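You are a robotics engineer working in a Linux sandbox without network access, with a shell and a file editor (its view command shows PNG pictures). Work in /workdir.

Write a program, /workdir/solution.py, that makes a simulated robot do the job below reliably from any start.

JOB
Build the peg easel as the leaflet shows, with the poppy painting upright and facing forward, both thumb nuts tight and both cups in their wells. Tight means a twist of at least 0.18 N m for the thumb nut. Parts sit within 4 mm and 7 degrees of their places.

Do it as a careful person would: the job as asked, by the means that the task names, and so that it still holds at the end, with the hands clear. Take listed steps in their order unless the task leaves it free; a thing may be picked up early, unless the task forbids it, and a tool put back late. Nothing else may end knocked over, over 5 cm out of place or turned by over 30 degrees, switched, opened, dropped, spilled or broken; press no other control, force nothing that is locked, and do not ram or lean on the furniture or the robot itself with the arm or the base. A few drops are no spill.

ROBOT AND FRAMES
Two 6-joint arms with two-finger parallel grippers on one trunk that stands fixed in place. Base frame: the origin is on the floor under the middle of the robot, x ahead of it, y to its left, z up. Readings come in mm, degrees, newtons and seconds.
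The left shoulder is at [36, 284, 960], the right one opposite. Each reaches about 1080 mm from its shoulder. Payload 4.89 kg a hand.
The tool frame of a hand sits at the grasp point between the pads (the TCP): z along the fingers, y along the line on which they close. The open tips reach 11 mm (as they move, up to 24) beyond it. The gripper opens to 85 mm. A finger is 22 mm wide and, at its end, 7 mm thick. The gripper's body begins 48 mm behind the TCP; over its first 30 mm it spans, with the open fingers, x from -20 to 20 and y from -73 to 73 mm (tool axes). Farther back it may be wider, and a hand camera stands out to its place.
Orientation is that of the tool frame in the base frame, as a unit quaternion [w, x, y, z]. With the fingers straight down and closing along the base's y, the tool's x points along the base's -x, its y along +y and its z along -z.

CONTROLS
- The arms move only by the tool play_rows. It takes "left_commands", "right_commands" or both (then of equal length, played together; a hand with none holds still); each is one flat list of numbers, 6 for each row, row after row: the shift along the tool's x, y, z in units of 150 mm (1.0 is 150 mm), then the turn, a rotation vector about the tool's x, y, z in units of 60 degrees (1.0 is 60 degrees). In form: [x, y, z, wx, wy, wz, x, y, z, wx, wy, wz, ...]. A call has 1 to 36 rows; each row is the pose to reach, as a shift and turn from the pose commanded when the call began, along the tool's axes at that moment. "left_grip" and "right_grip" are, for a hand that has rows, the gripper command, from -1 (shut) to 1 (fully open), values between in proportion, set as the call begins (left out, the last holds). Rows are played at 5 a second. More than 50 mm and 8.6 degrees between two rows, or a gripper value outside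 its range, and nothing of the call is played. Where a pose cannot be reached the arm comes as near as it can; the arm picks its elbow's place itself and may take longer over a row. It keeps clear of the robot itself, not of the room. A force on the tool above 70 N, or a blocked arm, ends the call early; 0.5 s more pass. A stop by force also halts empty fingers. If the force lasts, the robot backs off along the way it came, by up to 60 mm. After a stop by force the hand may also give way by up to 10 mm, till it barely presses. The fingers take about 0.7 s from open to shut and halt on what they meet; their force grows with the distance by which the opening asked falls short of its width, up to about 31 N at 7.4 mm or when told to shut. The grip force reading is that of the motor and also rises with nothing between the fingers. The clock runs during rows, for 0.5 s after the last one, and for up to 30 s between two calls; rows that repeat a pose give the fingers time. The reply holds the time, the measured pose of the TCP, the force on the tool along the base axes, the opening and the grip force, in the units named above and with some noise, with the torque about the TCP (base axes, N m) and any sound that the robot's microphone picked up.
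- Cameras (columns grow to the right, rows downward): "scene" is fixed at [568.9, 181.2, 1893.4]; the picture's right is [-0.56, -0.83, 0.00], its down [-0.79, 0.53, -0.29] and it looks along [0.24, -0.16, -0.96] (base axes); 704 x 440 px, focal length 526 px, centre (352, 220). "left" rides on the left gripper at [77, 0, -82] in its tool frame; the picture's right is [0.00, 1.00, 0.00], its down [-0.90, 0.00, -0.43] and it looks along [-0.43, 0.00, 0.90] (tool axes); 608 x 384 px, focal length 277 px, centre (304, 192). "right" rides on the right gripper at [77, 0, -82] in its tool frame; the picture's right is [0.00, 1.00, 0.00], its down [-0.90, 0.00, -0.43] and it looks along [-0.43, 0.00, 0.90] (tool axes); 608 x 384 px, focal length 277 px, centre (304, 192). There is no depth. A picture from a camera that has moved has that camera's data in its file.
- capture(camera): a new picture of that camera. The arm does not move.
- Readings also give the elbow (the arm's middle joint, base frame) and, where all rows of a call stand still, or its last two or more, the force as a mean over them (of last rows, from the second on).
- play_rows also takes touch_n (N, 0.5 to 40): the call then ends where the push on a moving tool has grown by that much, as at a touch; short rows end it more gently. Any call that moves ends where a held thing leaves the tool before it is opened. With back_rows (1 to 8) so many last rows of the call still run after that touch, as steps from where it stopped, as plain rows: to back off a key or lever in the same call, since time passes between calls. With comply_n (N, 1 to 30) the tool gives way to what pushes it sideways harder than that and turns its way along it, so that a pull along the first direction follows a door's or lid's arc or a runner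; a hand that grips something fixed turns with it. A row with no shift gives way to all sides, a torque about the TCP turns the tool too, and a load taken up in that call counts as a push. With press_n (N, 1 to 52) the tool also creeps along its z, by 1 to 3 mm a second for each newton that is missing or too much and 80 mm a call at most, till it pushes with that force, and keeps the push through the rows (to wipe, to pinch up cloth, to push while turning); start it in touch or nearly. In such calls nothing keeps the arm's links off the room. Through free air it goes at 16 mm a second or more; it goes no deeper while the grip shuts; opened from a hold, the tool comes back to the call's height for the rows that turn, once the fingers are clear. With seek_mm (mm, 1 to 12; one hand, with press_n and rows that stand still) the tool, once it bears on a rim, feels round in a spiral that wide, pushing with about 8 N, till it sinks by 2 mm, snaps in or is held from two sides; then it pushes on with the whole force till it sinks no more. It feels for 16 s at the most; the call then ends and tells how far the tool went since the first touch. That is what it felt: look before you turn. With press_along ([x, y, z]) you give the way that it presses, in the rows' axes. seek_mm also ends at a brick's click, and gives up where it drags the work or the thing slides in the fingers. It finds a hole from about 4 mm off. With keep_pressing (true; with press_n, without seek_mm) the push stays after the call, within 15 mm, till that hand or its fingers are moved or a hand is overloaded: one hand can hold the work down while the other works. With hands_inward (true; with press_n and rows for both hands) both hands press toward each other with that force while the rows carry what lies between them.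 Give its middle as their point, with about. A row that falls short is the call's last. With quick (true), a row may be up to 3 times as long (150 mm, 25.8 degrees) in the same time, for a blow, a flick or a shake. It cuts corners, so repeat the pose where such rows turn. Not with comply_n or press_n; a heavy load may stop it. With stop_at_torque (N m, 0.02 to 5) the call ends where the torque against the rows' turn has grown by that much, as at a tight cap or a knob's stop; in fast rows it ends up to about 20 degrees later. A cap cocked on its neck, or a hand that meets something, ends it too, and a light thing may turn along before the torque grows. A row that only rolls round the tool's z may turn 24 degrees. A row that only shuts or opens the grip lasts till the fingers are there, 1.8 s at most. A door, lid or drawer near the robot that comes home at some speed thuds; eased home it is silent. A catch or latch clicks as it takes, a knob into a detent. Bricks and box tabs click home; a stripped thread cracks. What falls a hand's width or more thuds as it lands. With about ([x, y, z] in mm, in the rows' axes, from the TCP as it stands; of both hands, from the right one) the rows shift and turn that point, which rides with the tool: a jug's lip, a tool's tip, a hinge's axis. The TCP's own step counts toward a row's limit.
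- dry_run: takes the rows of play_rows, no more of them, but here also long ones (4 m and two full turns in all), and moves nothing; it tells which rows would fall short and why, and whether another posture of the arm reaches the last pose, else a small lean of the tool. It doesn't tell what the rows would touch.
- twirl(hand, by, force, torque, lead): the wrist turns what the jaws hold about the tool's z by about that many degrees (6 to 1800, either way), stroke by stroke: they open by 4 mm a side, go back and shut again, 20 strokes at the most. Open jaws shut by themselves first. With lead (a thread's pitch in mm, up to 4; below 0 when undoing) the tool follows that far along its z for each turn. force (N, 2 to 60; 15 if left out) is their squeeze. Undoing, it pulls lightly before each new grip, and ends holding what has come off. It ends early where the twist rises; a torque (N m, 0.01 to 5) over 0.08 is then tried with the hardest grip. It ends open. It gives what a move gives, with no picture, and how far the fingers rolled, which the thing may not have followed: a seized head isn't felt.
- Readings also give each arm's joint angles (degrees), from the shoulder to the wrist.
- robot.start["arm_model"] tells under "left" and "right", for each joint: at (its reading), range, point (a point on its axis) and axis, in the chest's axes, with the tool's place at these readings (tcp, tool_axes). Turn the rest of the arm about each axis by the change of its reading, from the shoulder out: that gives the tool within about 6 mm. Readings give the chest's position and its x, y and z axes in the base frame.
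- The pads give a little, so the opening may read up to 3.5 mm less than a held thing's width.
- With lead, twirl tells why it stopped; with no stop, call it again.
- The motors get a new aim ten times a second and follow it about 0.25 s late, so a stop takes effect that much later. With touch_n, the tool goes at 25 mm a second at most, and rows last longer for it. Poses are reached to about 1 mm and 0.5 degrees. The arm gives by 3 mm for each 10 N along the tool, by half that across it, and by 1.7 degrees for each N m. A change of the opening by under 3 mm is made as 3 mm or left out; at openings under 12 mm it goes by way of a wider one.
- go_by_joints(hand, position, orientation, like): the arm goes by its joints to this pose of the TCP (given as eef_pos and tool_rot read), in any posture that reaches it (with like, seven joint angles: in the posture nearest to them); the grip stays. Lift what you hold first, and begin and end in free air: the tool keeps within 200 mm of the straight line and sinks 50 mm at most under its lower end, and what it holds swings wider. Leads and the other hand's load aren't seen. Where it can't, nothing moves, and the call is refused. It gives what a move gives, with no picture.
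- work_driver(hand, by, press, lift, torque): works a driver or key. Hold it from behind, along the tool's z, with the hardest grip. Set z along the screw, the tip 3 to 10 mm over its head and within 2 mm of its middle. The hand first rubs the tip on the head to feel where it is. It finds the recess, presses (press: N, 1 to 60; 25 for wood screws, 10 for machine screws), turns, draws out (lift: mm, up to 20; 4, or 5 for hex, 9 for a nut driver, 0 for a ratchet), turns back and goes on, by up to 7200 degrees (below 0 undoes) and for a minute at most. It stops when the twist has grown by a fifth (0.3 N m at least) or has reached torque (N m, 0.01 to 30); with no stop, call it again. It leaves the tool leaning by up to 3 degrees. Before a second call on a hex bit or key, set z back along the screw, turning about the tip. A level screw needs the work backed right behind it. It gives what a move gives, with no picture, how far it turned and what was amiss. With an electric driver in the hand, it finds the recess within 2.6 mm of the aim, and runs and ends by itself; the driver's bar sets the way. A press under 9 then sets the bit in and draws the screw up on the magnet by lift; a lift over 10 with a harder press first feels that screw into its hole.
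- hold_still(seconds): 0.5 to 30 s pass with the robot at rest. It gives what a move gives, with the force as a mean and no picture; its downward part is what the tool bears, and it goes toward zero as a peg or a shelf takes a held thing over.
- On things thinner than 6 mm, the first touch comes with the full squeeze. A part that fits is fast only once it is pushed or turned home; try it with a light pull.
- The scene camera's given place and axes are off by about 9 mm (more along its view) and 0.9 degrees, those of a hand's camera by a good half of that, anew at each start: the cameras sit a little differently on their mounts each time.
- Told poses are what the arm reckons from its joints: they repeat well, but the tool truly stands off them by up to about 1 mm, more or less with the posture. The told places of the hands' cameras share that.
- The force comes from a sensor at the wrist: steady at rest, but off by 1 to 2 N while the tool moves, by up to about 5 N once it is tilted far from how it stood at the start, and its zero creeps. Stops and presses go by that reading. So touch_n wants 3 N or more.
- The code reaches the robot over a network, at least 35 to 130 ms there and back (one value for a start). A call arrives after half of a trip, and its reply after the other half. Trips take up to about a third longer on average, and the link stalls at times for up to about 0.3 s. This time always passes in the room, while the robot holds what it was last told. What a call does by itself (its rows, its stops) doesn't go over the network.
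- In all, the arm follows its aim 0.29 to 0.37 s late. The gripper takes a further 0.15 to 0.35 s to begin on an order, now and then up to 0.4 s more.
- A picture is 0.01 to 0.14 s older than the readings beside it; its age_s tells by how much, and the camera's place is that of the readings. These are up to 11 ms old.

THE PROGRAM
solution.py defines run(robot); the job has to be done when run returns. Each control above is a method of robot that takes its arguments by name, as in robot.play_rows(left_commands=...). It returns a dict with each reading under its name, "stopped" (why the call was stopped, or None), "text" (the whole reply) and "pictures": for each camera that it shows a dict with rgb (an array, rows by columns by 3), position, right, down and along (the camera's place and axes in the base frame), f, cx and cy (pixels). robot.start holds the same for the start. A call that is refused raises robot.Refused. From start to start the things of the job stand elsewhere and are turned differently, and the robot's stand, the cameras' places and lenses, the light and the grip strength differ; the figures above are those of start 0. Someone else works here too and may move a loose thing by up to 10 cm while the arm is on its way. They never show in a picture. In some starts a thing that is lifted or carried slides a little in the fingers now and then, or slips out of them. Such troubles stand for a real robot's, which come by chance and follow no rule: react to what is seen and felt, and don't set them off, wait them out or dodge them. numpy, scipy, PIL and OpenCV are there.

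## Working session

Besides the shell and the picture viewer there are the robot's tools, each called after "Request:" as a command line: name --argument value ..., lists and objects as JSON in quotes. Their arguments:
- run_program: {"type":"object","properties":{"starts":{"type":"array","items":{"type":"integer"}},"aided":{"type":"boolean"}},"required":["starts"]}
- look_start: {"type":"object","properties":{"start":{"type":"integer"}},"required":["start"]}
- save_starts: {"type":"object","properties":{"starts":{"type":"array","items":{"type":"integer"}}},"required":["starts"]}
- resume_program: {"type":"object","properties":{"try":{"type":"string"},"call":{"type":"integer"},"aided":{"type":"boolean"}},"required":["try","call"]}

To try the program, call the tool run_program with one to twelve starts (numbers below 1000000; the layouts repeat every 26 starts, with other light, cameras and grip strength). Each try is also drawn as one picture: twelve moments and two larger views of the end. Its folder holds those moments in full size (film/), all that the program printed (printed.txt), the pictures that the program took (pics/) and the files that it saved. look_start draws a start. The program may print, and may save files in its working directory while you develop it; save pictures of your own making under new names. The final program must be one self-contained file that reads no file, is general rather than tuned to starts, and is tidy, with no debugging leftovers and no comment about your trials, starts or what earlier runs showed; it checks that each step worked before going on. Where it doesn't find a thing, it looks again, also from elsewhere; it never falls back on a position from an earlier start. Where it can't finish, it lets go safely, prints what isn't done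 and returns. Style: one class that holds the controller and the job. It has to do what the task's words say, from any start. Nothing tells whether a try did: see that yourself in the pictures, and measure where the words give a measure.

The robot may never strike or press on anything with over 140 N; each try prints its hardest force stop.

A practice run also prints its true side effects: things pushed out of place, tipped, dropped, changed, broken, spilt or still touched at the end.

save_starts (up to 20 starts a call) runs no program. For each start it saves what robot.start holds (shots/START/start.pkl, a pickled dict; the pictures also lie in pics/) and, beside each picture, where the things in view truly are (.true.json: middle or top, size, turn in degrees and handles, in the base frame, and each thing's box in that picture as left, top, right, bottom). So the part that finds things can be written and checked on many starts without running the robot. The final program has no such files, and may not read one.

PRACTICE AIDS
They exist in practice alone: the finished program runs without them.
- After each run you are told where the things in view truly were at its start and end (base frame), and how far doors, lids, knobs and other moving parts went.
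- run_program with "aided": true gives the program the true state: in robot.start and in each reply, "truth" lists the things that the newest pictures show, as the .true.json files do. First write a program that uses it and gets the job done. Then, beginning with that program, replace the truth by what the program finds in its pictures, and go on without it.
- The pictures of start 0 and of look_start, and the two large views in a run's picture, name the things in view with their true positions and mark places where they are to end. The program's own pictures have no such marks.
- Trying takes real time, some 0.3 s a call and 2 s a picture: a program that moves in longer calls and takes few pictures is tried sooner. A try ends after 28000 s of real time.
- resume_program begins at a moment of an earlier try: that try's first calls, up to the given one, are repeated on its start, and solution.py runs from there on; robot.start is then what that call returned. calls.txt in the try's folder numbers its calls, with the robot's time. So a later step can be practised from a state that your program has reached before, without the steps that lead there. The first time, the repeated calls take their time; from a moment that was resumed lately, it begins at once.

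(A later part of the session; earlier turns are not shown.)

```bash
cd /workdir; cat src/75_mount.py src/80_job.py
```

```text
    # ------------------------------------------------------------ mounting

    def fit_easel(self, pictures, part=None):
        """Fits the base, its uprights and a held or just mounted part to pictures; the first one sets the frame."""
        base = self.base
        base.pose = frame(np.r_[base.pose[:2, 3], self.table.height], UP, base.pose[:3, 1] * [1, 1, 0])
        unknowns = [self.freedom(base, [3, 3, 0.7, 0.2, 0.2, 1.5]), *self.drifts(pictures)]
        for upright in self.all_of(UPRIGHT):
            if upright.seat is not None and upright is not part:
                upright.seat = upright.meant
                unknowns.append(self.freedom(upright, [0.1, 0.1, 0.4, 0.3, 0.4, 0.3],
                                             upright.seat @ shift(z=SOCKET_DEPTH / 2)))
        if part:
            is_held = part.seat is None
            unknowns.append(self.grip_freedom(part, pictures) if is_held else self.freedom(part, [1, 1, 3, 1, 1, 1]))
        self.fit(pictures, unknowns, (5, 3, 2, 1.5, 1.2))

    def find_easel(self, pictures):
        """Fits the easel to pictures, also where it has slid a little."""
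        self.fit_easel(pictures)
        if self.agreement(pictures, self.base)[0] < 0.55:
            self.fit(pictures, [self.freedom(self.base, [8, 8, 0.1, 0.1, 0.1, 4])], (4, 3, 2), slack=14)
            self.fit_easel(pictures)

    def check_easel(self, pictures):
        share, points = self.agreement(pictures, self.base)
        if points > 40 and share < 0.55:
            raise Setback("the easel is not where it was")

    def observe(self, side, earlier=(), afresh=True):
        """Looks with both hands at the easel and at the part in the hand of side."""
        self.check_hold(side)
        thing = self.held[side]
        pictures = [self.capture(side), self.capture(OTHER[side])]
        if self.in_sight(pictures[1], self.cloud(thing), thing).mean() < 0.05:
            pictures.pop()
        pictures += earlier
        if afresh:
            self.find_easel(pictures)
            self.fit_grip(side, pictures[:1] if thing.model is CUP else pictures)
        self.fit_easel(pictures, thing)
        self.check_easel(pictures)
        return pictures

    def watch(self, side, task, earlier=()):
        """Brings the free hand's camera to where it sees a held part meet its place; tells whether it could."""
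        thing, other = self.held[side], OTHER[side]
        height = min(task.tight + 4, self.height_left(side, task))
        coming = [self.approach(task, task.twin, thing.grip, h) for h in (height, max(height - 25, 0))]
        points = np.vstack([carry(coming[0] @ thing.grip, ring(15, 8)[0] + mouth - depth * UP)
                            for mouth in task.mouths for depth in task.depths])
        eyes = [carry(self.aim[side], LENS[:3, 3])] + [picture.told[:3, 3] for picture in earlier]
        thing.pose = coming[0] @ thing.grip
        pose = self.vantage(other, points, 160 + 30 * len(task.mouths), task.slants, eyes, coming=coming)
        thing.pose = self.aim[side] @ thing.grip
        if pose is not None:
            self.travel(other, pose, gap=85)
        return pose is not None

    def way(self, task):
        return self.base.pose[:3, :3] @ task.way

    def offsets(self, task, pose):
        """How far a part at pose is from its seat along its way, and how its mouths stand off that way."""
        off = carry(pose, task.mouths) - carry(self.base.pose @ self.seat_of(task, task.twin), task.mouths)
        heights = -off @ self.way(task)
        return heights.mean(), off + np.outer(heights, self.way(task))

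    def height_left(self, side, task):
        return self.offsets(task, self.aim[side] @ self.held[side].grip)[0]

    def run_up(self, side, task, height):
        """The joints lag a little behind their aims, so a part always arrives the way that it is to go on."""
        poses = [self.approach(task, task.twin, self.held[side].grip, height + h) for h in (8, 8, 6, 4, 2, 0)]
        self.line(side, poses[0], step=10)
        self.play(side, poses)

    def align(self, side, task):
        """Lines a held part up just short of where it fits tightly, by what the cameras show of both."""
        thing = self.held[side]
        self.watch(side, task)
        earlier = self.observe(side)[1:]
        for attempt in range(1, 6):
            self.run_up(side, task, task.tight + 4)
            if attempt == 1 and not self.watch(side, task, earlier):
                earlier = []
            self.observe(side, earlier, afresh=attempt == 1)
            misses = self.offsets(task, thing.pose)[1]
            miss = max(length(misses.mean(0)), 0.5 * length(misses).max())
            turned = apart(self.base.pose @ self.seat_of(task, task.twin), thing.pose)[1]
            if miss < task.play + 0.1 * attempt and turned < 0.7 + 0.1 * attempt:
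                break

    def advance(self, side, task, height, force, step=3):
        """Moves a held part on along its way till it is height mm short of its seat or meets this force."""
        thing, free = self.held[side], self.force(side)
        aside = self.offsets(task, self.aim[side] @ thing.grip)[1].mean(0)
        goal = shift(*aside) @ self.approach(task, task.twin, thing.grip, height)
        if not self.line(side, goal, step=step, touch_n=force):
            self.ease(side, free)
        self.check_hold(side)

    def press(self, side, task, force, **options):
        along, free = self.aim[side][:3, :3].T @ self.way(task), self.force(side)
        self.play(side, [self.aim[side]] * 4, press_n=force, press_along=along.tolist(), **options)
        self.ease(side, free)
        self.check_hold(side)

    def withdraw(self, side, task):
        """Draws a held part off the easel, the way it came."""
        height, misses = self.offsets(task, self.aim[side] @ self.held[side].grip)
        if height < task.entry + 12 and length(misses).max() < 30:
            self.line(side, shift(*self.way(task) * (height - task.entry - 14)) @ self.aim[side], step=6)

    def dab(self, side, task):
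        """Tries a small part on its place with light touches, ever farther round its aim; tells whether it went in."""
        thing = self.held[side]
        bottom = self.stop_short(task, thing.grip, thing.width) - 3
        across = frame(np.zeros(3), self.way(task), [0, 1, 0])
        for k in range(20):
            aside = shift(*carry(across @ turn("z", 137.5 * k), [0.45 * np.sqrt(k), 0, 0]))
            self.play(side, [aside @ self.approach(task, task.twin, thing.grip, task.tight + h) for h in (8, 8, 5, 3)])
            self.line(side, aside @ self.approach(task, task.twin, thing.grip, bottom), step=1.5, touch_n=4)
            self.check_hold(side)
            if self.height_left(side, task) < task.tight - 4:
                return True
        return False

    def enter(self, side, task, feel):
        """Gets a lined-up part past its mouth, pressing or feeling round if it catches; tells whether it is in."""
        if task.model is NUT or task.model is CUP:
            return self.dab(side, task)
        inside = task.tight - 3.5
        self.advance(side, task, inside - 3, 5, step=1.5)
        self.observe(side)
        if self.height_left(side, task) > inside and task.model is not PEG:
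            self.press(side, task, 8, **({"seek_mm": 3} if feel else {}))
            self.observe(side)
        return self.height_left(side, task) < inside

    def slide_home(self, side, task):
        """Moves a part that is past its mouth on to its seat."""
        thing = self.held[side]
        short = self.stop_short(task, thing.grip, thing.width)
        for attempt in range(4 * (self.height_left(side, task) > short + 1.5)):
            if task.model is PEG:
                self.advance(side, task, short or -1, 4)
                self.observe(side)
            else:
                self.advance(side, task, short - 3, 6 + 5 * attempt)
            if self.height_left(side, task) < short + 2:
                return
            if task.model is not PEG:
                self.press(side, task, 9 + 4 * attempt, comply_n=2)
                self.observe(side)
                if self.height_left(side, task) < short + 2:
                    return

    def book(self, task, thing, height):
        """Books a part as mounted, height mm short of its seat."""
        thing.meant, thing.seat = task.seat @ task.twin, self.seat_of(task, task.twin, height)
        task.part = thing

    def bring(self, task):
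        """Fetches a part, unless a hand holds it already, and carries it to its place; gives the hand."""
        side = next((s for s in SIDES if self.held[s]), None) or self.fetch(task)
        thing = self.held[side]
        for brush in (0, 1.5):
            cost, twin = self.seat_option(side, thing, task, thing.grip, thing.width, brush)
            if cost < np.inf:
                break
        else:
            raise Setback(f"the {thing.model.name} sits badly in the fingers")
        task.twin = twin
        self.travel(side, self.approach(task, twin, thing.grip, task.entry + 20))
        self.measure_grip(side)
        return side

    def take_hold_again(self, task, pictures):
        """Grasps a part that sits on the easel but is not home; gives the hand."""
        thing, plans = task.part, []
        for side, grasp in product(SIDES, thing.model.grasps):
            grip = inverse(grasp.pose)
            cost, twin = self.seat_option(side, thing, task, grip, grasp.width)
            if cost < np.inf:
                plans.append(Record(cost=cost + grasp.cost + self.stop_short(task, grip, grasp.width), side=side,
                                    twin=twin, grasp=grasp, opening=grasp.width + 10,
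                                    pose=self.where(thing) @ inverse(task.twin) @ twin))
        if not plans:
            raise Setback(f"no grasp can reach the {thing.model.name} on the easel")
        plan = min(plans, key=lambda option: option.cost)
        thing.seat, task.twin = thing.seat @ inverse(task.twin) @ plan.twin, plan.twin
        thing.meant = task.seat @ plan.twin
        self.grasp(thing, plan, pictures)
        task.part = None
        self.watch(plan.side, task)
        self.observe(plan.side)
        return plan.side

    def push_home(self, task):
        """Taps a peg that sits in its hole the rest of the way with the shut fingers; one long push would wedge it."""
        thing = task.part
        height = self.offsets(task, self.where(thing))[0]
        pushes = [pinch([0, 0, PEG_HEAD], tilt, 0)[0] for tilt in (0, 15)] + pinch([-6, 0, PEG_HEAD + 11], 90, 0)
        grips = [inverse(push.pose) for push in pushes]
        plans = [(*self.seat_option(side, thing, task, grip, 0), side, grip) for side in SIDES for grip in grips]
        cost, twin, side, grip = min(plans, key=lambda plan: plan[0] - 4 * plan[3][2, 2] ** 2)
        if cost == np.inf:
            raise Setback("no hand can reach the peg on the easel")
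        before = self.approach(task, twin, grip, task.entry + 15)
        self.travel(side, before, gap=0)
        if not self.line(side, self.approach(task, twin, grip, height + 3), step=5, touch_n=4):
            self.play(side, [self.approach(task, twin, grip, h + back)
                             for h in np.arange(height - 2, -3.5, -2) for back in (0, 0, 0, 4, 4, 4)])
        self.line(side, before, step=12)
        thing.seat = self.seat_of(task, task.twin)

    def fit_seat(self, task, pictures):
        """Fits how a part sits on the easel, trying all heights at which it may have stuck; tells its likeness."""
        thing, tries = task.part, []
        self.find_easel(pictures)
        self.fit_easel(pictures, thing)
        for height in [None, 0, 4, 8, 13, task.tight, task.entry]:
            if height is not None:
                thing.seat = self.seat_of(task, task.twin, height)
                self.fit(pictures, [self.freedom(thing, [2, 2, 3, 2, 2, 2])], (4, 3, 2, 1.5), slack=5)
            tries.append((self.likeness(pictures, thing), len(tries), thing.seat))
        likeness, _, thing.seat = max(tries)
        if thing.model.round:
            thing.seat = frame(thing.seat[:3, 3], thing.seat[:3, 2], thing.meant[:3, 1])
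        return likeness

    def examine(self, task):
        """Looks at a part on the easel and fits how it sits; gives the pictures, or None if it is gone."""
        thing, pictures = task.part, []
        pose, start = self.where(thing), thing.seat
        points = carry(pose, thing.model.cloud[::2])
        points = points[self.room_for_eyes(points, thing)]
        slants = LEVEL if task.model is PEG and self.yaw > 0 else (35, 55, 70)
        for side in sorted(SIDES, key=lambda s: -SIDES[s] * (pose[1, 3] - self.base.pose[1, 3] + 1)):
            pictures += self.look_at(side, points, 180 + 0.7 * thing.model.radius, 2, slants, thing)
            if pictures and self.fit_seat(task, pictures) > 0.85 * thing.model.enough:
                if self.agreement(pictures, self.base)[0] > 0.55:
                    return pictures
            thing.seat = start
        self.check_easel(pictures)
        return None

    def room_for_eyes(self, points, thing):
        """Which points of a mounted part lie outside the other parts."""
        return np.min([distances(points, self.where(t) @ place, half, is_rod) for t in self.family(self.base)
                       if t is not thing for place, half, is_rod in t.model.solids], axis=0) > 0.5

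    def is_home(self, task):
        thing = task.part
        height, misses = self.offsets(task, self.where(thing))
        in_line = length(misses).max() < (4 if task.hosts else 2.6) and angle(thing.seat[:3, 2], thing.meant[:3, 2]) < 6
        return -4 < height < 2.4 and in_line and (task.fast or task.model is not NUT)

    def install(self, task):
        """Mounts one part and makes sure that it sits."""
        for _ in range(6):
            if task.part:
                pictures = self.examine(task)
                task.unseen = 0 if pictures else task.unseen + 1
                if task.unseen == 2:
                    self.lose(task.part)
                    task.part, task.unseen = None, 0
                if not pictures:
                    raise Setback(f"the {task.model.name} is not seen on the easel")
                if self.is_home(task):
                    return
                if task.model is PEG:
                    self.push_home(task)
                    continue
                if task.model is NUT and self.offsets(task, self.where(task.part))[0] < THREAD_LENGTH + 3:
                    self.tighten(task, pictures)
                    continue
                side = self.take_hold_again(task, pictures)
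            else:
                side = self.bring(task)
            thing = self.held[side]
            for attempt in range(4):
                height, misses = self.offsets(task, thing.pose)
                if height < task.tight - 3.5 and length(misses).max() < 2.6:
                    break
                if attempt == 3:
                    raise Setback(f"the {thing.model.name} does not go in")
                self.withdraw(side, task)
                self.align(side, task)
                if self.enter(side, task, feel=attempt > 0):
                    break
            self.slide_home(side, task)
            self.book(task, thing, max(self.height_left(side, task), 0))
            self.draw_back(side, thing.width + 10)
        raise Setback(f"the {task.model.name} does not go home")

    # ------------------------------------------------------------ the job

    def task(self, model, seat, entry, tight=None, play=0.4, mouths=((0, 0, 0),), hosts=(), way=-MAST[:3, 2],
             slants=STEEP):
        """A part's seat on the base and how it gets there.

        The part goes along way; entry and tight tell how far before the seat it first meets the easel and where its
        mouths (points of the part) have to be right within play. hosts are the sides of the uprights that take it.
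        """
        return Record(model=model, seat=seat, entry=entry, tight=tight or entry, play=play, hosts=hosts, way=way,
                      mouths=np.array(mouths, float), slants=slants, depths=(2, 16) if slants is LEVEL else (2,),
                      yaw=-90 if model is UPRIGHT or model is PEG else 90, twin=EYE,
                      part=None, unseen=0, checks=0, crept=False, fast=False, done=False)

    def leaflet(self):
        """The tasks in the order of the leaflet."""
        feet, both = MAST @ shift(z=-SOCKET_DEPTH), (-1, 1)

        def pair(y, z):
            return [(-60, y, z), (60, y, z)]

        return ([self.task(UPRIGHT, feet @ shift(-60 * sign), SOCKET_DEPTH) for sign in both]
                + [self.task(PEG, feet @ shift(-60 * sign, -8, 56) @ turn("x", 90), 26, mouths=[(0, 0, -26)],
                             hosts=[-sign], way=MAST[:3, 1]) for sign in both]
                + [self.task(LEDGE, feet @ shift(0, -11, 63.5), 206.5, 176.5, 0.5, pair(11, 0), both, slants=LEVEL),
                   self.task(PAINTING, feet @ shift(0, -17, 83.5), 15, 10, 0.7, pair(0, 0)),
                   self.task(HOLDER, feet @ shift(0, -11, 204.5), 65.5, 26.5, 0.6, pair(11, 9), both, slants=LEVEL),
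                   self.task(RAIL, feet @ shift(z=240), 30, 30, 0.6, pair(0, 0), both, slants=LEVEL)]
                + [self.task(NUT, feet @ shift(60 * sign, 0, 256), 14, hosts=[sign], slants=LEVEL) for sign in both]
                + [self.task(CUP, shift(45 * sign, -78.5, 20), 10, way=-UP) for sign in both])

    def stand(self, task):
        """Where the base is worked on: between the boards, near the table's edge and away from the next long part.

        With its front away from the robot, it is turned a little so that the nearer arm gets round to the wells.
        """
        x = np.clip(EASY_REACH, self.table.near + 118, self.table.near + 148)
        y = np.mean([board.pose[1, 3] for board in self.all_of(BOARD)])
        yaw = task.yaw + 1.5 * np.degrees(np.arctan2(y, x)) * (task.yaw > 0)
        aside = 25 * np.sign(y - self.middle(self.all_of(UPRIGHT if task.yaw < 0 else LEDGE)[0])[1])
        places = []
        for ahead, left in product(np.arange(0, max(FULL_REACH - x, 1), 10), range(-40, 41, 4)):
            pose = shift(x + ahead, y + left, self.table.height) @ turn("z", yaw)
            room = self.room_among(self.base_at(pose), self.family(self.base), 10)
            places.append((2 * ahead + abs(left - aside) - 20 * room, len(places), pose))
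        return min(places)[2]

    def let_go(self, task, keep):
        """Frees the hands, unless keep lets one hold on to its part."""
        for side in SIDES:
            thing, self.aim[side] = self.held[side], self.tool(side)
            if not thing:
                continue
            if thing is self.base:
                flat = frame(np.r_[thing.pose[:2, 3], self.table.height], UP, thing.pose[:3, 1] * [1, 1, 0])
                if self.still_holds(side):
                    self.set_down(side, flat)
                else:
                    self.draw_back(side, thing.width + 12)
                thing.pose = flat
            elif self.still_holds(side):
                self.withdraw(side, task)
                if not keep:
                    self.put_away(side)
            else:
                height, misses = self.offsets(task, thing.pose)
                if height < task.entry + 30 and length(misses).max() < 8:
                    self.book(task, thing, 0.0)
                else:
                    self.lose(thing)
                self.draw_back(side, thing.width + 12)

    def recover(self, task, keep):
        """After a setback: frees the hands and looks where things are."""
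        self.let_go(task, keep)
        for side in SIDES:
            if not self.held[side]:
                self.park(side)
        self.inspect(self.base, self.free_hand(self.base))
        while self.lost:
            self.find_again(self.lost[-1])
            self.lost.pop()

    def review(self):
        """Looks the easel over, and takes up again the tasks whose parts are no longer in place."""
        tasks = [task for task in self.tasks if task.done and task.model is not PEG]
        if not tasks:
            return
        points = self.cloud(self.base)[::6]
        pictures = [picture for side in SIDES for picture in self.look_at(side, points, 340, 1, (35, 50))]
        self.find_easel(pictures)
        for task in tasks:
            thing = task.part
            shown = max((self.in_sight(picture, self.cloud(thing), thing).mean() for picture in pictures), default=0)
            if shown > 0.5 and self.likeness(pictures, thing) < 0.6 * thing.model.enough:
                task.done = bool(self.examine(task)) and self.is_home(task)

    def doubt_pegs(self):
        for task in self.tasks:
            task.checks = 4 * (task.model is PEG and task.done)

    def secure_pegs(self):
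        """Sets the pegs home again where carrying the base or turning a nut has worked them out."""
        covered = self.all_of(LEDGE)[0].seat is not None
        for task in self.tasks:
            while task.checks:
                task.checks -= 1
                pictures = self.examine(task)
                height = self.offsets(task, self.where(task.part))[0]
                task.crept = not pictures or height > 3.5
                if not pictures or not task.checks or not 1.5 < height < (6 if covered else task.entry):
                    task.checks, task.done = 0, covered or bool(pictures) and not task.crept
                elif covered:
                    self.pull_home(task, pictures, height)
                else:
                    self.push_home(task)

    def do(self, task):
        """Sets the base right for a task and mounts its part, unless an earlier task turns out to need doing again."""
        if task.yaw != self.yaw or apart(self.base.pose, self.site)[0] > 35:
            self.set_base(task)
        self.secure_pegs()
        if self.next_task() is task:
            self.install(task)
            task.done, task.crept = True, False
            if task.model is NUT:
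                self.doubt_pegs()

    def set_base(self, task):
        """Brings the base to its stand, laying aside what is in its way."""
        self.let_go(task, keep=False)
        self.yaw = None
        self.doubt_pegs()
        for _ in range(4):
            self.site = self.stand(task)
            if self.move_base(self.site):
                self.site, self.yaw = self.base.pose, task.yaw
                return self.review()
            self.make_room()
        raise Setback("the base cannot be carried to its place")

    def next_task(self):
        """The first task that is open, unless other kinds of parts have been built over its place."""
        tasks = list(dropwhile(lambda task: task.done, self.tasks))
        return tasks[0] if tasks and all(t.model is tasks[0].model for t in tasks if t.done) else None

    def persist(self, step, task):
        """Does a step, and does it again after each setback."""
        self.berth = 0
        for attempt in range(8):
            try:
                self.doubt = min(max(attempt - 1, 0), 3)
                if attempt:
                    self.recover(task, keep=attempt % 2)
                return step(task)
            except TROUBLES as trouble:
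                print(f"Setback: {trouble}.")
        raise Setback("too many setbacks")

    def build(self):
        self.take_stock()
        for _ in range(2 * len(self.tasks)):
            task = self.next_task()
            if task is None:
                break
            self.persist(self.do, task)
            if all(task.done for task in self.tasks):
                self.persist(lambda _: self.review(), task)

    def clear_hands(self):
        self.park_other("left")
        self.park_other("right")

    def run(self):
        for step in (self.build, lambda: self.let_go(self.next_task(), keep=False), self.clear_hands):
            try:
                step()
            except TROUBLES as trouble:
                print(f"Cannot go on: {trouble}.")
        undone = [task.model.name for task in self.tasks if task.crept or not task.done]
        print("Not done: " + ", ".join(undone) if undone else "The easel is built.")


def run(robot):
    EaselBuilder(robot).run()
```

```bash
cd /workdir; cat dev/t1.py dev/tx.py dev/drop.py dev/lib.py dev/build.sh dev/sub.py; tail -30 runs/065_start2023/log.txt | cut -c1-220
```

```text
def run(robot):
    b = wake(robot, CHECK)
    for t in b.tasks: t.unseen = t.checks = t.crept = 0
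    b.doubt_pegs()
    b.secure_pegs()
    log([t.done for t in b.tasks], [t.crept for t in b.tasks])
CHECK = '/workdir/runs/041_start59/c0913_install.pkl'

def wake(robot, path):
    b = EaselBuilder(robot); reading = b.reading; restore(b, path); b.reading = reading; b.doubt = 0
    b.aim = {s: b.tool(s) for s in SIDES}
    return b
def truths(b):
    T = {}
    for t in b.reading.get('truth', []): T.setdefault(t['name'], []).append(t)
    return T
def probe(b, side, tag=''):
    p = b.capture(side); b.fit_easel([p]) if 0 else 0
    T = truths(b); out = []
    M = inverse(b.base.pose @ MAST @ shift(z=-SOCKET_DEPTH))
    for n in ('easel peg', 'easel upright', 'canvas ledge', 'easel base', 'thumb nut'):
        for t in sorted(T.get(n, []), key=lambda t: t['centre'][1]):
            c = carry(M, t['centre'])
            if abs(c[0]) < 100: out.append(f"{n.split()[-1][:3]} {c.round(1)} {t['yaw']:.0f}/{t['tilt']}")
    log('PROBE', tag, ' | '.join(out)); return p
def prep():
    pass

# ======== practice: lets go of a carried part on purpose
RNG = np.random.default_rng(0)
def seed(b):
    global RNG
    RNG = np.random.default_rng(int(abs(np.sum(b.robot.start['pictures']['scene']['position']) * 1000)) + SALT)
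SALT = 0
WANT = [lambda b, thing: False]
_follow = EaselBuilder.follow
def follow(self, side, way):
    thing = self.held[side]
    if not (thing and WANT[0](self, thing)): return _follow(self, side, way)
    rows = [p for a, b in zip(way, way[1:]) for p in self.joint_leg(side, a, b, 28)]
    k = int(RNG.integers(1, max(len(rows) - 2, 2)))
    self.play(side, rows[:k]); log('DROP', thing.model.name, 'at', self.middle(thing), 'row', k, 'of', len(rows))
    self.play(side, rows[k:k + 6], min(self.gap(side) + 14, 85)); self.set_gap(side, 0)
    raise Setback('dropped on purpose')
EaselBuilder.follow = follow
TRUE_NAME = {'base': 'easel base', 'upright': 'easel upright', 'ledge': 'canvas ledge', 'holder': 'top canvas holder', 'rail': 'head rail', 'painting': 'poppy field painting', 'peg': 'easel peg', 'nut': 'thumb nut', 'cup': 'dipper cup'}
SEEN = []
wrap('capture', after=lambda b, r, s: SEEN.append((r, b.reading.get('truth', []))) or SEEN.__delitem__(slice(0, -40)))
def true_of(b, thing, since=0):
    others = [b.middle(t) for t in b.all_of(thing.model) if t is not thing]
    for p, T in SEEN[since:][::-1]:
        T = [t for t in T if t['name'] == TRUE_NAME[thing.model.name] and all(length(o - t['centre']) > 8 for o in others)]
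        if T: return T[0]
import pickle,sys,types,time,glob; sys.path.insert(0,'/workdir'); sys.path.insert(0,'/workdir/dev')
open('/workdir/tmp/all.py','w').write(''.join(open(f).read() for f in sorted(glob.glob('/workdir/src/*.py'))))
exec(compile(''.join(open(f).read() for f in sorted(glob.glob('/workdir/src/*.py'))),'/workdir/tmp/all.py','exec'),globals())
from mont import mont,save
from truth import truth
np.set_printoptions(precision=2,suppress=True,linewidth=170)
def builder(s): return EaselBuilder(types.SimpleNamespace(start=pickle.load(open(f'/workdir/shots/{s%26}/start.pkl','rb'))))
def draw(b,p,things,scale=2):
    o=cv2.resize(p.rgb,None,fx=scale,fy=scale,interpolation=cv2.INTER_CUBIC)
    for t in things:
        m=b.match(p,t,2.5)
        if m:
            for u,n,f,w in zip(m.pixels,m.normals,m.offsets,m.weights):
                cv2.circle(o,tuple(np.int32((u-n*f+.5)*scale)),1,(0,0,255) if abs(f)<1 and w>.3 else (255,0,0),-1)
    return o
def yaw_of(T): return np.degrees(np.arctan2(T[1,0],T[0,0]))
NAMES={'base':'easel base','upright':'easel upright','ledge':'canvas ledge','holder':'top canvas holder','rail':'head rail','painting':'poppy field painting','peg':'easel peg','nut':'thumb nut','cup':'dipper cup'}
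MODELS={m.name:m for m in (BASE,UPRIGHT,LEDGE,HOLDER,RAIL,PAINTING,PEG,NUT,CUP,BLOCK,BOARD,RACK)}
def err(s,t):
    c=carry(t.pose,t.model.middle); T=[q for q in truth(s%26) if q['name']==NAMES.get(t.model.name) or (t.model is BOARD and 'board' in q['name'])]
    if not T: return f'{c}'
    q=min(T,key=lambda q:length(c-q['centre']))
    return f"{c-q['centre']} yaw {yaw_of(t.pose):.1f}/{q['yaw']} tilt {angle(t.pose[:3,2],UP):.0f}/{q['tilt']}"
def crop(b,p,t,size=200,dots=True,centre=None,radius=None):
    pose=b.pose_in(p,t); c=carry(pose,t.model.middle) if centre is None else centre
    u,d=project(p,b.lens(p),c); r=(radius or t.model.radius*1.35)*p.f/max(d,1); k=size/(2*r)
    if d<30 or not(0<u[0]<608 and 0<u[1]<384): return None
    M=np.array([[k,0,size/2-k*u[0]],[0,k,size/2-k*u[1]]]); o=cv2.warpAffine(p.rgb,M,(size,size),flags=cv2.INTER_CUBIC)
    m=b.match(p,t,2.5) if dots else None
    if m:
        for q,n,f,w in zip(m.pixels,m.normals,m.offsets,m.weights):
            cv2.circle(o,tuple(np.int32(np.round(M@np.r_[q-n*f,1]))),1,(0,0,255) if abs(f)<1 and w>.3 else (255,0,255),-1)
    return o
def world(s):
    b=builder(s); b.mount,T=pickle.load(open(f'/workdir/tmp/w{s}.pkl','rb')); b.things=[b.new_thing(MODELS[n],p) for n,p in T]; b.base=b.things[0]; return b
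class Un(pickle.Unpickler):
    def persistent_load(self, n): return MODELS[n]
def load(path):
    import solution
    st,n,extra=Un(open(path,'rb')).load(); b=builder(0); vars(b).update(st); return b,extra
def why(b,side,poses,gap,without=()):
    j,sp=b.solve_joints(side,poses); best=(99,)
    if sp.min()<3: return f'reach {sp.round()} {j[np.argmin(sp)].round()}'
    for k,pose in enumerate(poses):
        balls=b.body(side,pose,gap); balls[:,3]+=4*(balls[:,3]>12)
        h=(balls[:,2]-740-balls[:,3])*6; i=np.argmin(h)
        if h[i]<best[0]: best=(round(h[i],1),'table',k,carry(inverse(pose),balls[i,:3]).round(),balls[i,3])
        for t in b.things:
            if any(t is w for w in without): continue
            for place,half,r in t.model.solids:
                d=(distances(balls[:,:3],b.where(t)@place,half,r)-balls[:,3])*(6 if t.model is BOARD else 1); i=np.argmin(d)
                if d[i]<best[0]: best=(round(d[i],1),t.model.name,k,carry(inverse(pose),balls[i,:3]).round(),balls[i,3])
    return best
import json
def pics_of(b,run,upto,first=1):
    out=[]
    for f in sorted(glob.glob(f'/workdir/runs/{run}/pics/*.png')):
        n,side=f.split('/')[-1][:-4].split('_')
        if side=='scene' or not first<=int(n)<=upto: continue
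        s=json.load(open(f[:-4]+'.json')); told=frame(s['position'],s['along'],s['down']); o=OTHER[side]
        out.append(Record(side=side,rgb=cv2.imread(f)[...,::-1].copy(),f=s['f'],gap=85,layers={},centre=np.array([s['cx'],s['cy']])-.5,told=told,error=EYE,tools={side:told@inverse(LENS),o:b.rest_pose(o)},other=b.body(o,b.rest_pose(o),85),n=int(n)))
    return out
_load=load
def load(path):
    b,e=_load(path); vars(b).setdefault('berth',0); return b,e
_load2=load
def load(path):
    b,e=_load2(path); vars(b).setdefault('gains',{s:np.ones(3) for s in SIDES}); return b,e
_load3=load
def load(path):
    b,e=_load3(path)
    for t in b.things: vars(t).setdefault('tries',0)
    return b,e
#!/bin/bash
# build.sh [dev files...] : joins src pieces into solution.py
cd /workdir; cat src/*.py "$@" > solution.py; python3 -m py_compile solution.py && wc -l solution.py
def sub(p,a,b,n=1):
    p='/workdir/src/'+p; s=open(p).read(); assert a in s,(p,a); open(p,'w').write(s.replace(a,b) if n==0 else s.replace(a,b,n))
def swap(p,start,end,new):
    p='/workdir/src/'+p; s=open(p).read(); a=s.index(start); b=s.index(end,a+1) if end else len(s); open(p,'w').write(s[:a]+new+s[b:])
[858]      pegs 1712.7 [[59.7, -5.7, 55.1], [-60.4, -4.5, 55.3]]
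[860]      pegs 1715.5 [[59.7, -5.7, 55.1], [-60.4, -4.5, 55.3]]
[860] survey; known ['base', 'parts board', 'parts board', 'ledge', 'holder', 'painting', 'upright', 'upright', 'rail', 'peg block', 'cup', 'cup', 'nut', 'nut', 'peg', 'peg', 'rack']
[869]      pegs 1737.4 [[59.7, -5.7, 55.1], [-60.4, -4.5, 55.3]]
[871]      pegs 1740.9 [[59.7, -5.7, 55.1], [-60.4, -4.5, 55.3]]
[874]      pegs 1746.1 [[59.7, -5.7, 55.1], [-60.4, -4.5, 55.3]]
[877]      pegs 1750.5 [[59.7, -5.7, 55.1], [-60.4, -4.5, 55.3]]
[880]      pegs 1757.0 [[59.7, -5.7, 55.1], [-60.4, -4.5, 55.3]]
[882]      pegs 1760.6 [[59.7, -5.7, 55.1], [-60.4, -4.5, 55.3]]
[884]      pegs 1762.9 [[59.7, -5.7, 55.1], [-60.4, -4.5, 55.3]]
[887]      pegs 1768.5 [[59.7, -5.7, 55.1], [-60.4, -4.5, 55.3]]
[889]      pegs 1772.9 [[59.7, -5.7, 55.1], [-60.4, -4.5, 55.3]]
[891]      pegs 1775.5 [[59.7, -5.7, 55.1], [-60.4, -4.5, 55.3]]
[891] survey; known ['base', 'parts board', 'parts board', 'ledge', 'holder', 'painting', 'upright', 'upright', 'rail', 'peg block', 'cup', 'cup', 'nut', 'nut', 'peg', 'peg', 'rack']
[894]      pegs 1784.2 [[59.7, -5.7, 55.1], [-60.4, -4.5, 55.3]]
[897]      pegs 1790.0 [[59.7, -5.7, 55.1], [-60.4, -4.5, 55.3]]
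[900]      pegs 1795.6 [[59.7, -5.7, 55.1], [-60.4, -4.5, 55.3]]
[902]      pegs 1799.2 [[59.7, -5.7, 55.1], [-60.4, -4.5, 55.3]]
[905]      pegs 1805.8 [[59.7, -5.7, 55.1], [-60.4, -4.5, 55.3]]
[907]      pegs 1808.8 [[59.7, -5.7, 55.1], [-60.4, -4.5, 55.3]]
[909]      pegs 1811.3 [[59.7, -5.7, 55.1], [-60.4, -4.5, 55.3]]
[912]      pegs 1818.2 [[59.7, -5.7, 55.1], [-60.4, -4.5, 55.3]]
[914]      pegs 1821.4 [[59.7, -5.7, 55.1], [-60.4, -4.5, 55.3]]
[914] SETBACK in find_again : the painting cannot be found
[914] PRINT Setback: the painting cannot be found.
[914] PRINT Cannot go on: too many setbacks.
[915] PRINT Not done: painting, holder, rail, nut, nut, cup, cup
[915] END t 1827.4 real 2278 pics 300
[915] OWN base [798.06  43.03] 93.0 fast [False, False]
[915] VERDICT FAILED upr 0.7 | upr 1.0 | peg 1.6 | peg 0.8 | led 0.7 | painting UNSEEN | holder UNSEEN | rail UNSEEN | nut UNSEEN | nut UNSEEN | cup UNSEEN | cup UNSEEN
```

```bash
cd /workdir; ls runs | wc -l; for f in runs/0[3-6]*/printed.txt; do grep -H -E "left the fingers|left the tool|slipped" $f | cut -c1-170; done | head -60
```

```text
198
runs/035_start35/printed.txt:Setback: the holder has left the fingers.
runs/035_start35/printed.txt:Setback: the left arm was stopped: stopped in row 20 (left hand): the held thing left the tool; the commanded pose is now the measured one.
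runs/035_start36/printed.txt:Setback: the right arm was stopped: stopped in row 6 (right hand): the held thing left the tool; the commanded pose is now the measured one.
runs/035_start36/printed.txt:Setback: the left arm was stopped: stopped in row 11 (left hand): the held thing left the tool; the commanded pose is now the measured one.
runs/035_start36/printed.txt:Setback: the cup has left the fingers.
runs/035_start38/printed.txt:Setback: the left arm was stopped: stopped in row 6 (left hand): the held thing left the tool; the commanded pose is now the measured one.
runs/035_start41/printed.txt:Setback: the holder has left the fingers.
runs/035_start41/printed.txt:Setback: the left arm was stopped: stopped in row 17 (left hand): the held thing left the tool; the commanded pose is now the measured one.
runs/035_start41/printed.txt:Setback: the left arm was stopped: stopped in row 15 (left hand): the held thing left the tool; the commanded pose is now the measured one.
runs/035_start46/printed.txt:Setback: the left arm was stopped: stopped in row 18 (left hand): the held thing left the tool; the commanded pose is now the measured one.
runs/036_start58/printed.txt:Setback: the right arm was stopped: stopped in row 12 (right hand): the held thing left the tool; the commanded pose is now the measured one.
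runs/036_start66/printed.txt:Setback: the upright has left the fingers.
runs/036_start66/printed.txt:Setback: the left arm was stopped: stopped in row 7 (left hand): the held thing left the tool; the commanded pose is now the measured one.
runs/040_start52/printed.txt:Setback: the left arm was stopped: stopped in row 5 (left hand): the held thing left the tool; the commanded pose is now the measured one.
runs/040_start52/printed.txt:Setback: the left arm was stopped: stopped in row 7 (left hand): the held thing left the tool; the commanded pose is now the measured one.
runs/040_start52/printed.txt:Setback: the left arm was stopped: stopped in row 7 (left hand): the held thing left the tool; the commanded pose is now the measured one.
runs/040_start52/printed.txt:Setback: the left arm was stopped: stopped in row 8 (left hand): the held thing left the tool; the commanded pose is now the measured one.
runs/041_start59/printed.txt:Setback: the right arm was stopped: stopped in row 6 (right hand): the held thing left the tool; the commanded pose is now the measured one.
runs/041_start59/printed.txt:Setback: the left arm was stopped: stopped in row 12 (left hand): the held thing left the tool; the commanded pose is now the measured one.
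runs/041_start59/printed.txt:Setback: the left arm was stopped: stopped in row 7 (left hand): the held thing left the tool; the commanded pose is now the measured one.
runs/041_start59/printed.txt:Setback: the left arm was stopped: stopped in row 5 (left hand): the held thing left the tool; the commanded pose is now the measured one.
runs/041_start63/printed.txt:Setback: the left arm was stopped: stopped in row 12 (left hand): the held thing left the tool; the commanded pose is now the measured one.
runs/041_start67/printed.txt:Setback: the left arm was stopped: stopped in row 13 (left hand): the held thing left the tool; the commanded pose is now the measured one.
runs/041_start71/printed.txt:Setback: the left arm was stopped: stopped in row 7 (left hand): the held thing left the tool; the commanded pose is now the measured one.
runs/054_start59/printed.txt:Setback: the rail has left the fingers.
runs/054_start59/printed.txt:Setback: the nut has left the fingers.
runs/054_start65/printed.txt:Setback: the right arm was stopped: stopped in row 9 (right hand): the held thing left the tool; the commanded pose is now the measured one.
runs/054_start65/printed.txt:Setback: the left arm was stopped: stopped in row 4 (left hand): the held thing left the tool; the commanded pose is now the measured one.
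runs/054_start70/printed.txt:Setback: the left arm was stopped: stopped in row 8 (left hand): the held thing left the tool; the commanded pose is now the measured one.
runs/054_start70/printed.txt:Setback: the left arm was stopped: stopped in row 6 (left hand): the held thing left the tool; the commanded pose is now the measured one.
runs/061_start2001/printed.txt:Setback: the painting has left the fingers.
runs/061_start2007/printed.txt:Setback: the left arm was stopped: stopped in row 5 (left hand): the held thing left the tool; the commanded pose is now the measured one.
runs/062_start2011/printed.txt:Setback: the holder has left the fingers.
runs/062_start2014/printed.txt:Setback: the left arm was stopped: stopped in row 1 (right hand): the held thing left the tool; the commanded pose is now the measured one.
runs/062_start2014/printed.txt:Setback: the right arm was stopped: stopped in row 5 (right hand): the held thing left the tool; the commanded pose is now the measured one
runs/062_start2014/printed.txt:Setback: the nut has left the fingers.
runs/062_start2014/printed.txt:Setback: the right arm was stopped: stopped in row 13 (right hand): the held thing left the tool; the commanded pose is now the measured on
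runs/062_start2016/printed.txt:Setback: the holder has left the fingers.
runs/062_start2016/printed.txt:Setback: the left arm was stopped: stopped in row 6 (left hand): the held thing left the tool; the commanded pose is now the measured one.
runs/062_start2016/printed.txt:Setback: the left arm was stopped: stopped in row 10 (left hand): the held thing left the tool; the commanded pose is now the measured one.
runs/062_start2018/printed.txt:Setback: the ledge has left the fingers.
runs/062_start2018/printed.txt:Setback: the ledge has left the fingers.
runs/063_start5003/printed.txt:Setback: the left arm was stopped: stopped in row 6 (left hand): the held thing left the tool; the commanded pose is now the measured one.
runs/063_start5010/printed.txt:Setback: the right arm was stopped: stopped in row 7 (right hand): the held thing left the tool; the commanded pose is now the measured one
runs/063_start5010/printed.txt:Setback: the holder has left the fingers.
runs/063_start5010/printed.txt:Setback: the left arm was stopped: stopped in row 5 (left hand): the held thing left the tool; the commanded pose is now the measured one.
runs/065_start2023/printed.txt:Setback: the right arm was stopped: stopped in row 7 (right hand): the held thing left the tool; the commanded pose is now the measured one
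runs/065_start2024/printed.txt:Setback: the upright has left the fingers.
runs/065_start2026/printed.txt:Setback: the ledge has left the fingers.
runs/065_start2026/printed.txt:Setback: the left arm was stopped: stopped in row 6 (left hand): the held thing left the tool; the commanded pose is now the measured one.
```

```bash
cd /workdir; cat dev/trace.py | cut -c1-220; ls runs/065_start2023 | head -40; ls dev
```

```text
# ======== development tracer
import pickle, time, os, traceback
np.set_printoptions(precision=2, suppress=True, linewidth=200)
COUNT = [0, 0]
KEEP = []; T0 = time.time()
def log(*a):
    with open('log.txt', 'a') as f: print(f"[{COUNT[0]}]", *a, file=f)
_print = print
def print(*a, **k):
    if not k: log('PRINT', *a)
    _print(*a, **k)
_call = EaselBuilder.call
def call(self, control, **k):
    COUNT[0] += 1
    r = _call(self, control, **k)
    if control == 'capture': COUNT[1] += 1
    extra = {a: (np.round(v, 2).tolist() if not isinstance(v, (str, bool)) else v) for a, v in k.items() if 'commands' not in a and a != 'camera'}
    side = 'left' if 'left_commands' in k or k.get('hand') == 'left' else 'right'
    sound = [l for l in r['text'].split('\n') if 'sound' in l.lower() or 'heard' in l.lower()]
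    if control != 'capture' and control != 'hold_still' and (r.get('stopped') or sound or any('grip' not in a for a in extra) or extra.get(side + '_grip') == -1):
        log('   ', side[0], control if control != 'play_rows' else '', extra, 'pos', np.array(self.reading[side + '_eef_pos']), 'F', np.array(self.reading[side + '_force']), 'T', np.array(self.reading[side + '_torque']),
            'gap', self.reading[side + '_finger_gap'], (r.get('stopped') or '').replace('the force on the tool changed by as much as was asked','TOUCH').split('; the commanded')[0][:250], *sound, {a: v for a, v in r.item
    return r
EaselBuilder.call = call
def wrap(name, before=None, after=None):
    f = getattr(EaselBuilder, name)
    def g(self, *a, **k):
        if before: before(self, *a, **k)
        try: r = f(self, *a, **k)
        except Setback as e:
            if not getattr(e, 'told', 0): e.told = 1; log('SETBACK in', name, ':', e)
            raise
        except Exception as e:
            if not getattr(e, 'told', 0):
                import traceback; e.told = 1; log('SETBACK BUG in', name, ':', traceback.format_exc())
            raise
        if after: after(self, r, *a, **k)
        return r
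    setattr(EaselBuilder, name, g)
def overlay(b, p, things, scale=2):
    o = cv2.resize(p.rgb, None, fx=scale, fy=scale, interpolation=cv2.INTER_CUBIC)
    for t in things:
        m = b.match(p, t, 2.5)
        if m:
            for u, n, f, w in zip(m.pixels, m.normals, m.offsets, m.weights):
                cv2.circle(o, tuple(np.int32((u - n * f + .5) * scale)), 1, (0, 0, 255) if abs(f) < 1 and w > .3 else (255, 0, 255), -1)
    return o
def snap(b, pics, things, tag):
    if pics: cv2.imwrite(f'o{COUNT[0]:04d}_{tag}.jpg', np.hstack([overlay(b, p, things) for p in pics[:3]])[..., ::-1], [1, 85])
def slim(pics): return [Record(**{**vars(p), 'layers': {}}) for p in pics]
def state(b): return {k: v for k, v in vars(b).items() if k != 'robot'}
ALL_MODELS = [BASE, UPRIGHT, LEDGE, HOLDER, RAIL, PAINTING, PEG, NUT, CUP, BLOCK, BOARD, RACK]
class Pk(pickle.Pickler):
    def persistent_id(self, o): return next((m.name for m in ALL_MODELS if m is o), None)
class Un(pickle.Unpickler):
    def persistent_load(self, n): return next(m for m in ALL_MODELS if m.name == n)
def checkpoint(b, tag, extra=None):
    with open(f'c{COUNT[0]:04d}_{tag}.pkl', 'wb') as f: Pk(f).dump((state(b), COUNT[0], extra))
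def restore(b, path):
    st, COUNT[0], extra = Un(open(path, 'rb')).load(); vars(b).update(st); return extra
def yaw_of(T): return np.degrees(np.arctan2(T[1, 0], T[0, 0]))
def told(b, t): return f"{t.model.name} {b.middle(t)} yaw {yaw_of(b.where(t)):.1f} tilt {angle(b.where(t)[:3, 2], UP):.1f}"
wrap('take_stock', after=lambda b, r: (log('stock', b.table, [untwist(b.mount[s]) for s in SIDES]), checkpoint(b, 'stock')))
wrap('inspect', after=lambda b, r, t, s: (log('inspect', s, told(b, t), 'like', round(b.likeness(r, t), 2), len(r)), snap(b, r, [t], 'inspect_' + t.model.name)))
wrap('find_again', before=lambda b, t: log('FIND AGAIN', told(b, t)), after=lambda b, r, t: log('  found', told(b, t)))
wrap('grasp', before=lambda b, t, p, pics: log('grasp', p.side, t.model.name, 'cost', round(p.cost, 1), 'open', p.opening, 'tip', carry(p.grasp.pose, [0, 0, tip(p.grasp.width)]), 'z', p.grasp.pose[:3, 2], 'x', p.grasp.po
_cap = EaselBuilder.capture
def capture(self, side):
    p = _cap(self, side); KEEP.append(p); del KEEP[:-4]; return p
EaselBuilder.capture = capture
G0 = {}
wrap('measure_grip', before=lambda b, s: G0.update(g=b.held[s].grip), after=lambda b, r, s: (log('  grip', 'like', round(r, 2), 'change', untwist(shift(z=-12) @ b.held[s].grip @ inverse(G0['g']) @ shift(z=12))), snap(b, 
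def fe0(b, pics, part=None):
    G0.update(g=part and (part.grip if part.seat is None else part.seat), b=b.base.pose)
    if KEEP_FITS and (part or not any(b.held.values())): checkpoint(b, 'fit', (slim(pics), part))
def fe1(b, r, pics, part=None):
    if part is None and any(b.held.values()): return
    ups = [t for t in b.all_of(UPRIGHT) if t.seat is not None]; h = [part] if part else []
    ch = '' if not part else untwist(shift(z=-12) @ part.grip @ inverse(G0['g']) @ shift(z=12)) if part.seat is None else untwist(inverse(part.meant) @ part.seat)
    log('  fit base', untwist(inverse(G0['b']) @ b.base.pose), 'part', ch, 'like', np.array([[b.likeness([p], t) for p in pics] for t in [b.base] + h]).ravel(),
        'tops', *[(inverse(MAST)[:3, :3] @ (carry(t.seat, [0, 0, 240]) - carry(t.meant, [0, 0, 240]))).round(1) for t in ups])
    snap(b, pics, b.family(b.base) + h, 'fit')
KEEP_FITS = False
wrap('fit_easel', fe0, fe1)
for n in ('travel', 'fetch', 'bring', 'move_base', 'align'): wrap(n)
def tr(b, *names):
    for t in b.reading.get('truth', []):
        if any(n in t['name'] for n in names) and 'board' not in t['name'] and 'leaflet' not in t['name']: log('    TRUE', t['name'], t['centre'], t['yaw'], t['tilt'], 'on mast', carry(inverse(b.base.pose @ MAST @ shift(

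wrap('fit_grip', before=lambda b, s, P: G0.update(g2=b.held[s].grip), after=lambda b, r, s, P: len(P) > 1 and log('  grip2', 'like', round(r, 2), 'change', untwist(shift(z=-12) @ b.held[s].grip @ inverse(G0['g2']) @ shif
def pl1(b, r, side, poses, gap=None, **k):
    if not r and not k and apart(b.tool(side), b.aim[side])[0] > 3: log('  SHORT', side, b.aim[side][:3, 3], apart(b.tool(side), b.aim[side]), *[l for l in b.reading['text'].split('\n') if 'row ' in l])
wrap('play', after=pl1)

def al1(b, r, side, task):
    log('  aligned', untwist(inverse(b.base.pose @ b.seat_of(task, task.twin, task.tight + 4)) @ b.held[side].pose))
wrap('align', after=al1)
wrap('advance', after=lambda b, r, side, task, *a, **k: log('  left', round(b.height_left(side, task), 1)))
wrap('enter', after=lambda b, r, side, task, feel: log('  entered', r, round(b.height_left(side, task), 1)))
def ex1(b, r, task):
    if r:
        h, m = b.offsets(task, b.where(task.part))
        log('EXAMINED', task.model.name, 'like', round(b.likeness(r, task.part), 2), 'height', round(h, 1), 'miss', length(m).round(1), 'lean', round(angle(task.part.seat[:3, 2], task.part.meant[:3, 2]), 1), 'HOME' if b.
    else: log('EXAMINED', task.model.name, 'GONE'); snap(b, KEEP[-3:], b.family(b.base), 'examine')
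    tr(b, task.model.name)
wrap('examine', after=ex1)
wrap('install', before=lambda b, task: (log('=== install', task.model.name, 't', b.reading['t'], 'real', round(time.time() - T0)), checkpoint(b, 'install')))
wrap('move_base', before=lambda b, goal: (log('=== move base'), checkpoint(b, 'move')))
wrap('make_room', before=lambda b: log('MAKE ROOM'))
wrap('recover', before=lambda b, task, keep: checkpoint(b, 'recover'))
for n in ('observe', 'put_away', 'lay_down', 'take_hold_again', 'tighten', 'check_hold'): wrap(n)

wrap('survey', before=lambda b, jitter: log('survey; known', [t.model.name for t in b.things]))
wrap('review', before=lambda b: log('review'), after=lambda b, r: (log('reviewed', [t.done for t in b.tasks]), snap(b, KEEP[-2:], b.family(b.base), 'review')))
wrap('run', after=lambda b, r: log('END t', b.reading['t'], 'real', round(time.time() - T0), 'pics', COUNT[1]))
def pegs(b):
    M = inverse(b.base.pose @ MAST @ shift(z=-SOCKET_DEPTH))
    return [carry(M, t['centre']).round(1).tolist() for t in b.reading.get('truth', []) if t['name'] == 'easel peg']
def st1(b, r, side, goal, gap, sink=0, **k):
    T = np.array(b.reading[side + '_torque']) @ b.aim[side][:3, :3]
    if gap > 30: log('     back t', b.reading['t'], 'j', b.reading[side + '_joint angles'][6])
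    else: log('     stroke t', b.reading['t'], 'j', b.reading[side + '_joint angles'][6], 'Tz', round(T[2], 3), 'other F', b.force(OTHER[side]))
wrap('stroke', after=st1)
wrap('choose_hands', after=lambda b, p, t, *a: log('  hands', p.side, p.end, round(p.cost, 1), t.model.name, p.grasp.pose[:3, 2], p.grasp.pose[:3, 0], 'grip', inverse(p.grip)[:3, 2], inverse(p.grip)[:3, 0]))
wrap('pull_home', before=lambda b, t, p, h: log('PULL')); wrap('push_home', before=lambda b, t: log('PUSH'))
wrap('tighten', after=lambda b, r, t, p: log('  tightened', t.fast, 't', b.reading['t']))
wrap('capture', after=lambda b, r, s: b.tasks[3].done and pegs(b) and log('     pegs', b.reading['t'], pegs(b)))
wrap('choose_drag', after=lambda b, p, t: log('DRAG', told(b, t), p and (p.side, round(p.cost, 1), p.move, p.tool[:3, 2])))
def last_look(b, r, pics, thing, *a, **k):
    if sys._getframe(2).f_code.co_name == 'grasp': log('  last look', thing.model.name, np.array([b.likeness([p], thing) for p in pics]), 'points', round(b.agreement(pics[:1], thing)[1]))
import sys
wrap('settle', after=last_look)
LATEST = []
wrap('capture', after=lambda b, r, s: LATEST.append(b.reading.get('truth', [])) or LATEST.__delitem__(slice(0, -3)))
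NAME_OF = {'base': 'easel base', 'upright': 'easel upright', 'ledge': 'canvas ledge', 'holder': 'top canvas holder', 'rail': 'head rail', 'painting': 'poppy field painting', 'peg': 'easel peg', 'nut': 'thumb nut', 'cup':
def verdict(b, r):
    if not b.base: return
    log('OWN base', b.base.pose[:2, 3], round(yaw_of(b.base.pose), 1), 'fast', [t.fast for t in b.tasks[8:10]])
    T = list(b.robot.capture(camera='scene').get('truth', [])) + [t for L in LATEST[::-1] for t in L]
    if not T: return
    q = next(t for t in T if t['name'] == 'easel base'); B = shift(*q['centre'][:2], 740) @ turn('z', q['yaw']); out = []; ok = True
    for task in b.tasks:
        P = B @ task.seat; c = carry(P, task.model.middle); C = [t for t in T if t['name'] == NAME_OF[task.model.name]]
        t = min(C, key=lambda t: length(c - t['centre']) // 15) if C else None
        if t is None or length(c - t['centre']) > 40: out.append(task.model.name + ' UNSEEN'); ok &= task.model is PEG; continue
        d, tilt = length(c - t['centre']), abs(t['tilt'] - angle(P[:3, 2], UP))
        yaw = 0 if task.model.round else abs((t['yaw'] - q['yaw'] + 180) % 360 - 180)
        if task.model is UPRIGHT or task.model is RAIL: yaw = min(yaw, 180 - yaw)
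        good = d < 4 and tilt < 7 and yaw < 7; ok &= good
        out.append(f"{task.model.name[:3]} {d:.1f}" + ('' if good else f" BAD tilt {tilt:.0f} yaw {yaw:.0f}"))
    log('VERDICT', 'OK' if ok else 'FAILED', ' | '.join(out))
wrap('run', after=verdict)
c0028_move.pkl
c0028_stock.pkl
c0052_install.pkl
c0098_install.pkl
c0150_install.pkl
c0210_install.pkl
c0280_move.pkl
c0330_install.pkl
c0372_install.pkl
c0388_recover.pkl
c0466_recover.pkl
c0541_recover.pkl
c0619_recover.pkl
c0698_recover.pkl
c0766_recover.pkl
c0844_recover.pkl
calls.txt
film
film.png
log.txt
o0032_inspect_base.jpg
o0052_inspect_base.jpg
o0052_review.jpg
o0056_inspect_upright.jpg
o0065_grip.jpg
o0068_grip.jpg
o0071_fit.jpg
o0079_fit.jpg
o0083_fit.jpg
o0086_fit.jpg
o0091_fit.jpg
o0098_examine.jpg
o0098_fit.jpg
o0105_inspect_upright.jpg
o0114_grip.jpg
o0117_grip.jpg
o0120_fit.jpg
o0125_fit.jpg
o0128_fit.jpg
o0131_fit.jpg
build.sh
drop.py
drops.py
explore_base.py
fake.py
fake1.sh
fakeall.sh
fakeshow.sh
lib.py
measure.py
mont.py
ortho.py
pegs.sh
reach.py
show.py
sub.py
sum.sh
t1.py
t2.py
t_survey.py
trace.py
truth.py
tx.py
```

```bash
cd /workdir; export OMP_NUM_THREADS=1; ls runs/065_start2023/pics | sed -n 100,135p | tr '\n' ' '; sed -n '/=== install painting/,/FIND AGAIN/p' runs/065_start2023/log.txt | grep -v pegs | cut -c1-240 | head -40; cat tmp/sheet.py
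```

```text
156_right.png 161_left.json 161_left.png 162_right.json 162_right.png 166_left.json 166_left.png 167_right.json 167_right.png 174_left.json 174_left.png 177_left.json 177_left.png 181_left.json 181_left.png 184_left.json 184_left.png 186_left.json 186_left.png 191_left.json 191_left.png 196_left.json 196_left.png 200_left.json 200_left.png 203_left.json 203_left.png 204_right.json 204_right.png 209_left.json 209_left.png 210_right.json 210_right.png 212_left.json 212_left.png 213_right.json [372] === install painting t 739.3 real 1305
[378] inspect right painting [ 863.04 -334.91  809.38] yaw -178.6 tilt 0.2 like 0.46 2
[378] grasp right painting cost 1.3 open 30 tip [  0.   0. 113.] z [ 0.  0. -1.] x [1. 0. 0.] 
[382]   last look painting [0.48 0.02 0.84] points 96
[384]     r  {'touch_n': 6} pos [ 864.4 -334.8  883.2] F [-0.6  0.4 -0.1] T [-0.04 -0.1   0.01] gap 30.0  
[385]     r  {'right_grip': -1.0} pos [ 864.3 -334.8  882.9] F [-0.6  0.5  0.1] T [-0.06 -0.14  0.02] gap 16.0  
[387]   grip like 0.41 change [ 0.62 -0.25  1.5  -0.07  1.74 -0.22]
[388]     r  {} pos [ 881.9 -285.7 1037.4] F [-0.4  0.6 -0.4] T [-0.08 -0.06 -0.01] gap 0.0 stopped in row 7 (right hand): the held thing left the tool 
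[388] SETBACK in travel : the right arm was stopped: stopped in row 7 (right hand): the held thing left the tool; the commanded pose is now the measured one
[388] PRINT Setback: the right arm was stopped: stopped in row 7 (right hand): the held thing left the tool; the commanded pose is now the measured one.
[401] inspect left base [798.24  42.79 769.58] yaw 93.0 tilt 0.1 like 0.93 2
[401] FIND AGAIN painting [ 880.89 -286.02  805.  ] yaw 0.0 tilt 0.0
import sys,glob,cv2,numpy as np
run,lo,hi=sys.argv[1],int(sys.argv[2]),int(sys.argv[3]); side=sys.argv[4] if len(sys.argv)>4 else ''
cols=int(sys.argv[5]) if len(sys.argv)>5 else 5
ims=[]
for f in sorted(glob.glob(f'/workdir/runs/{run}/pics/*{side}.png'),key=lambda f:int(f.split('/')[-1].split('_')[0])):
    n=int(f.split('/')[-1].split('_')[0])
    if lo<=n<=hi and 'scene' not in f:
        w=1520//cols; im=cv2.resize(cv2.imread(f),(w,w*384//608),interpolation=cv2.INTER_AREA); cv2.putText(im,f.split('/')[-1][:-4],(4,14),0,.5,(0,255,255),1); ims.append(im)
while len(ims)%cols: ims.append(np.zeros_like(ims[0]))
cv2.imwrite('/workdir/tmp/v1.png',np.vstack([np.hstack(ims[i:i+cols]) for i in range(0,len(ims),cols)])); print(len(ims))
```

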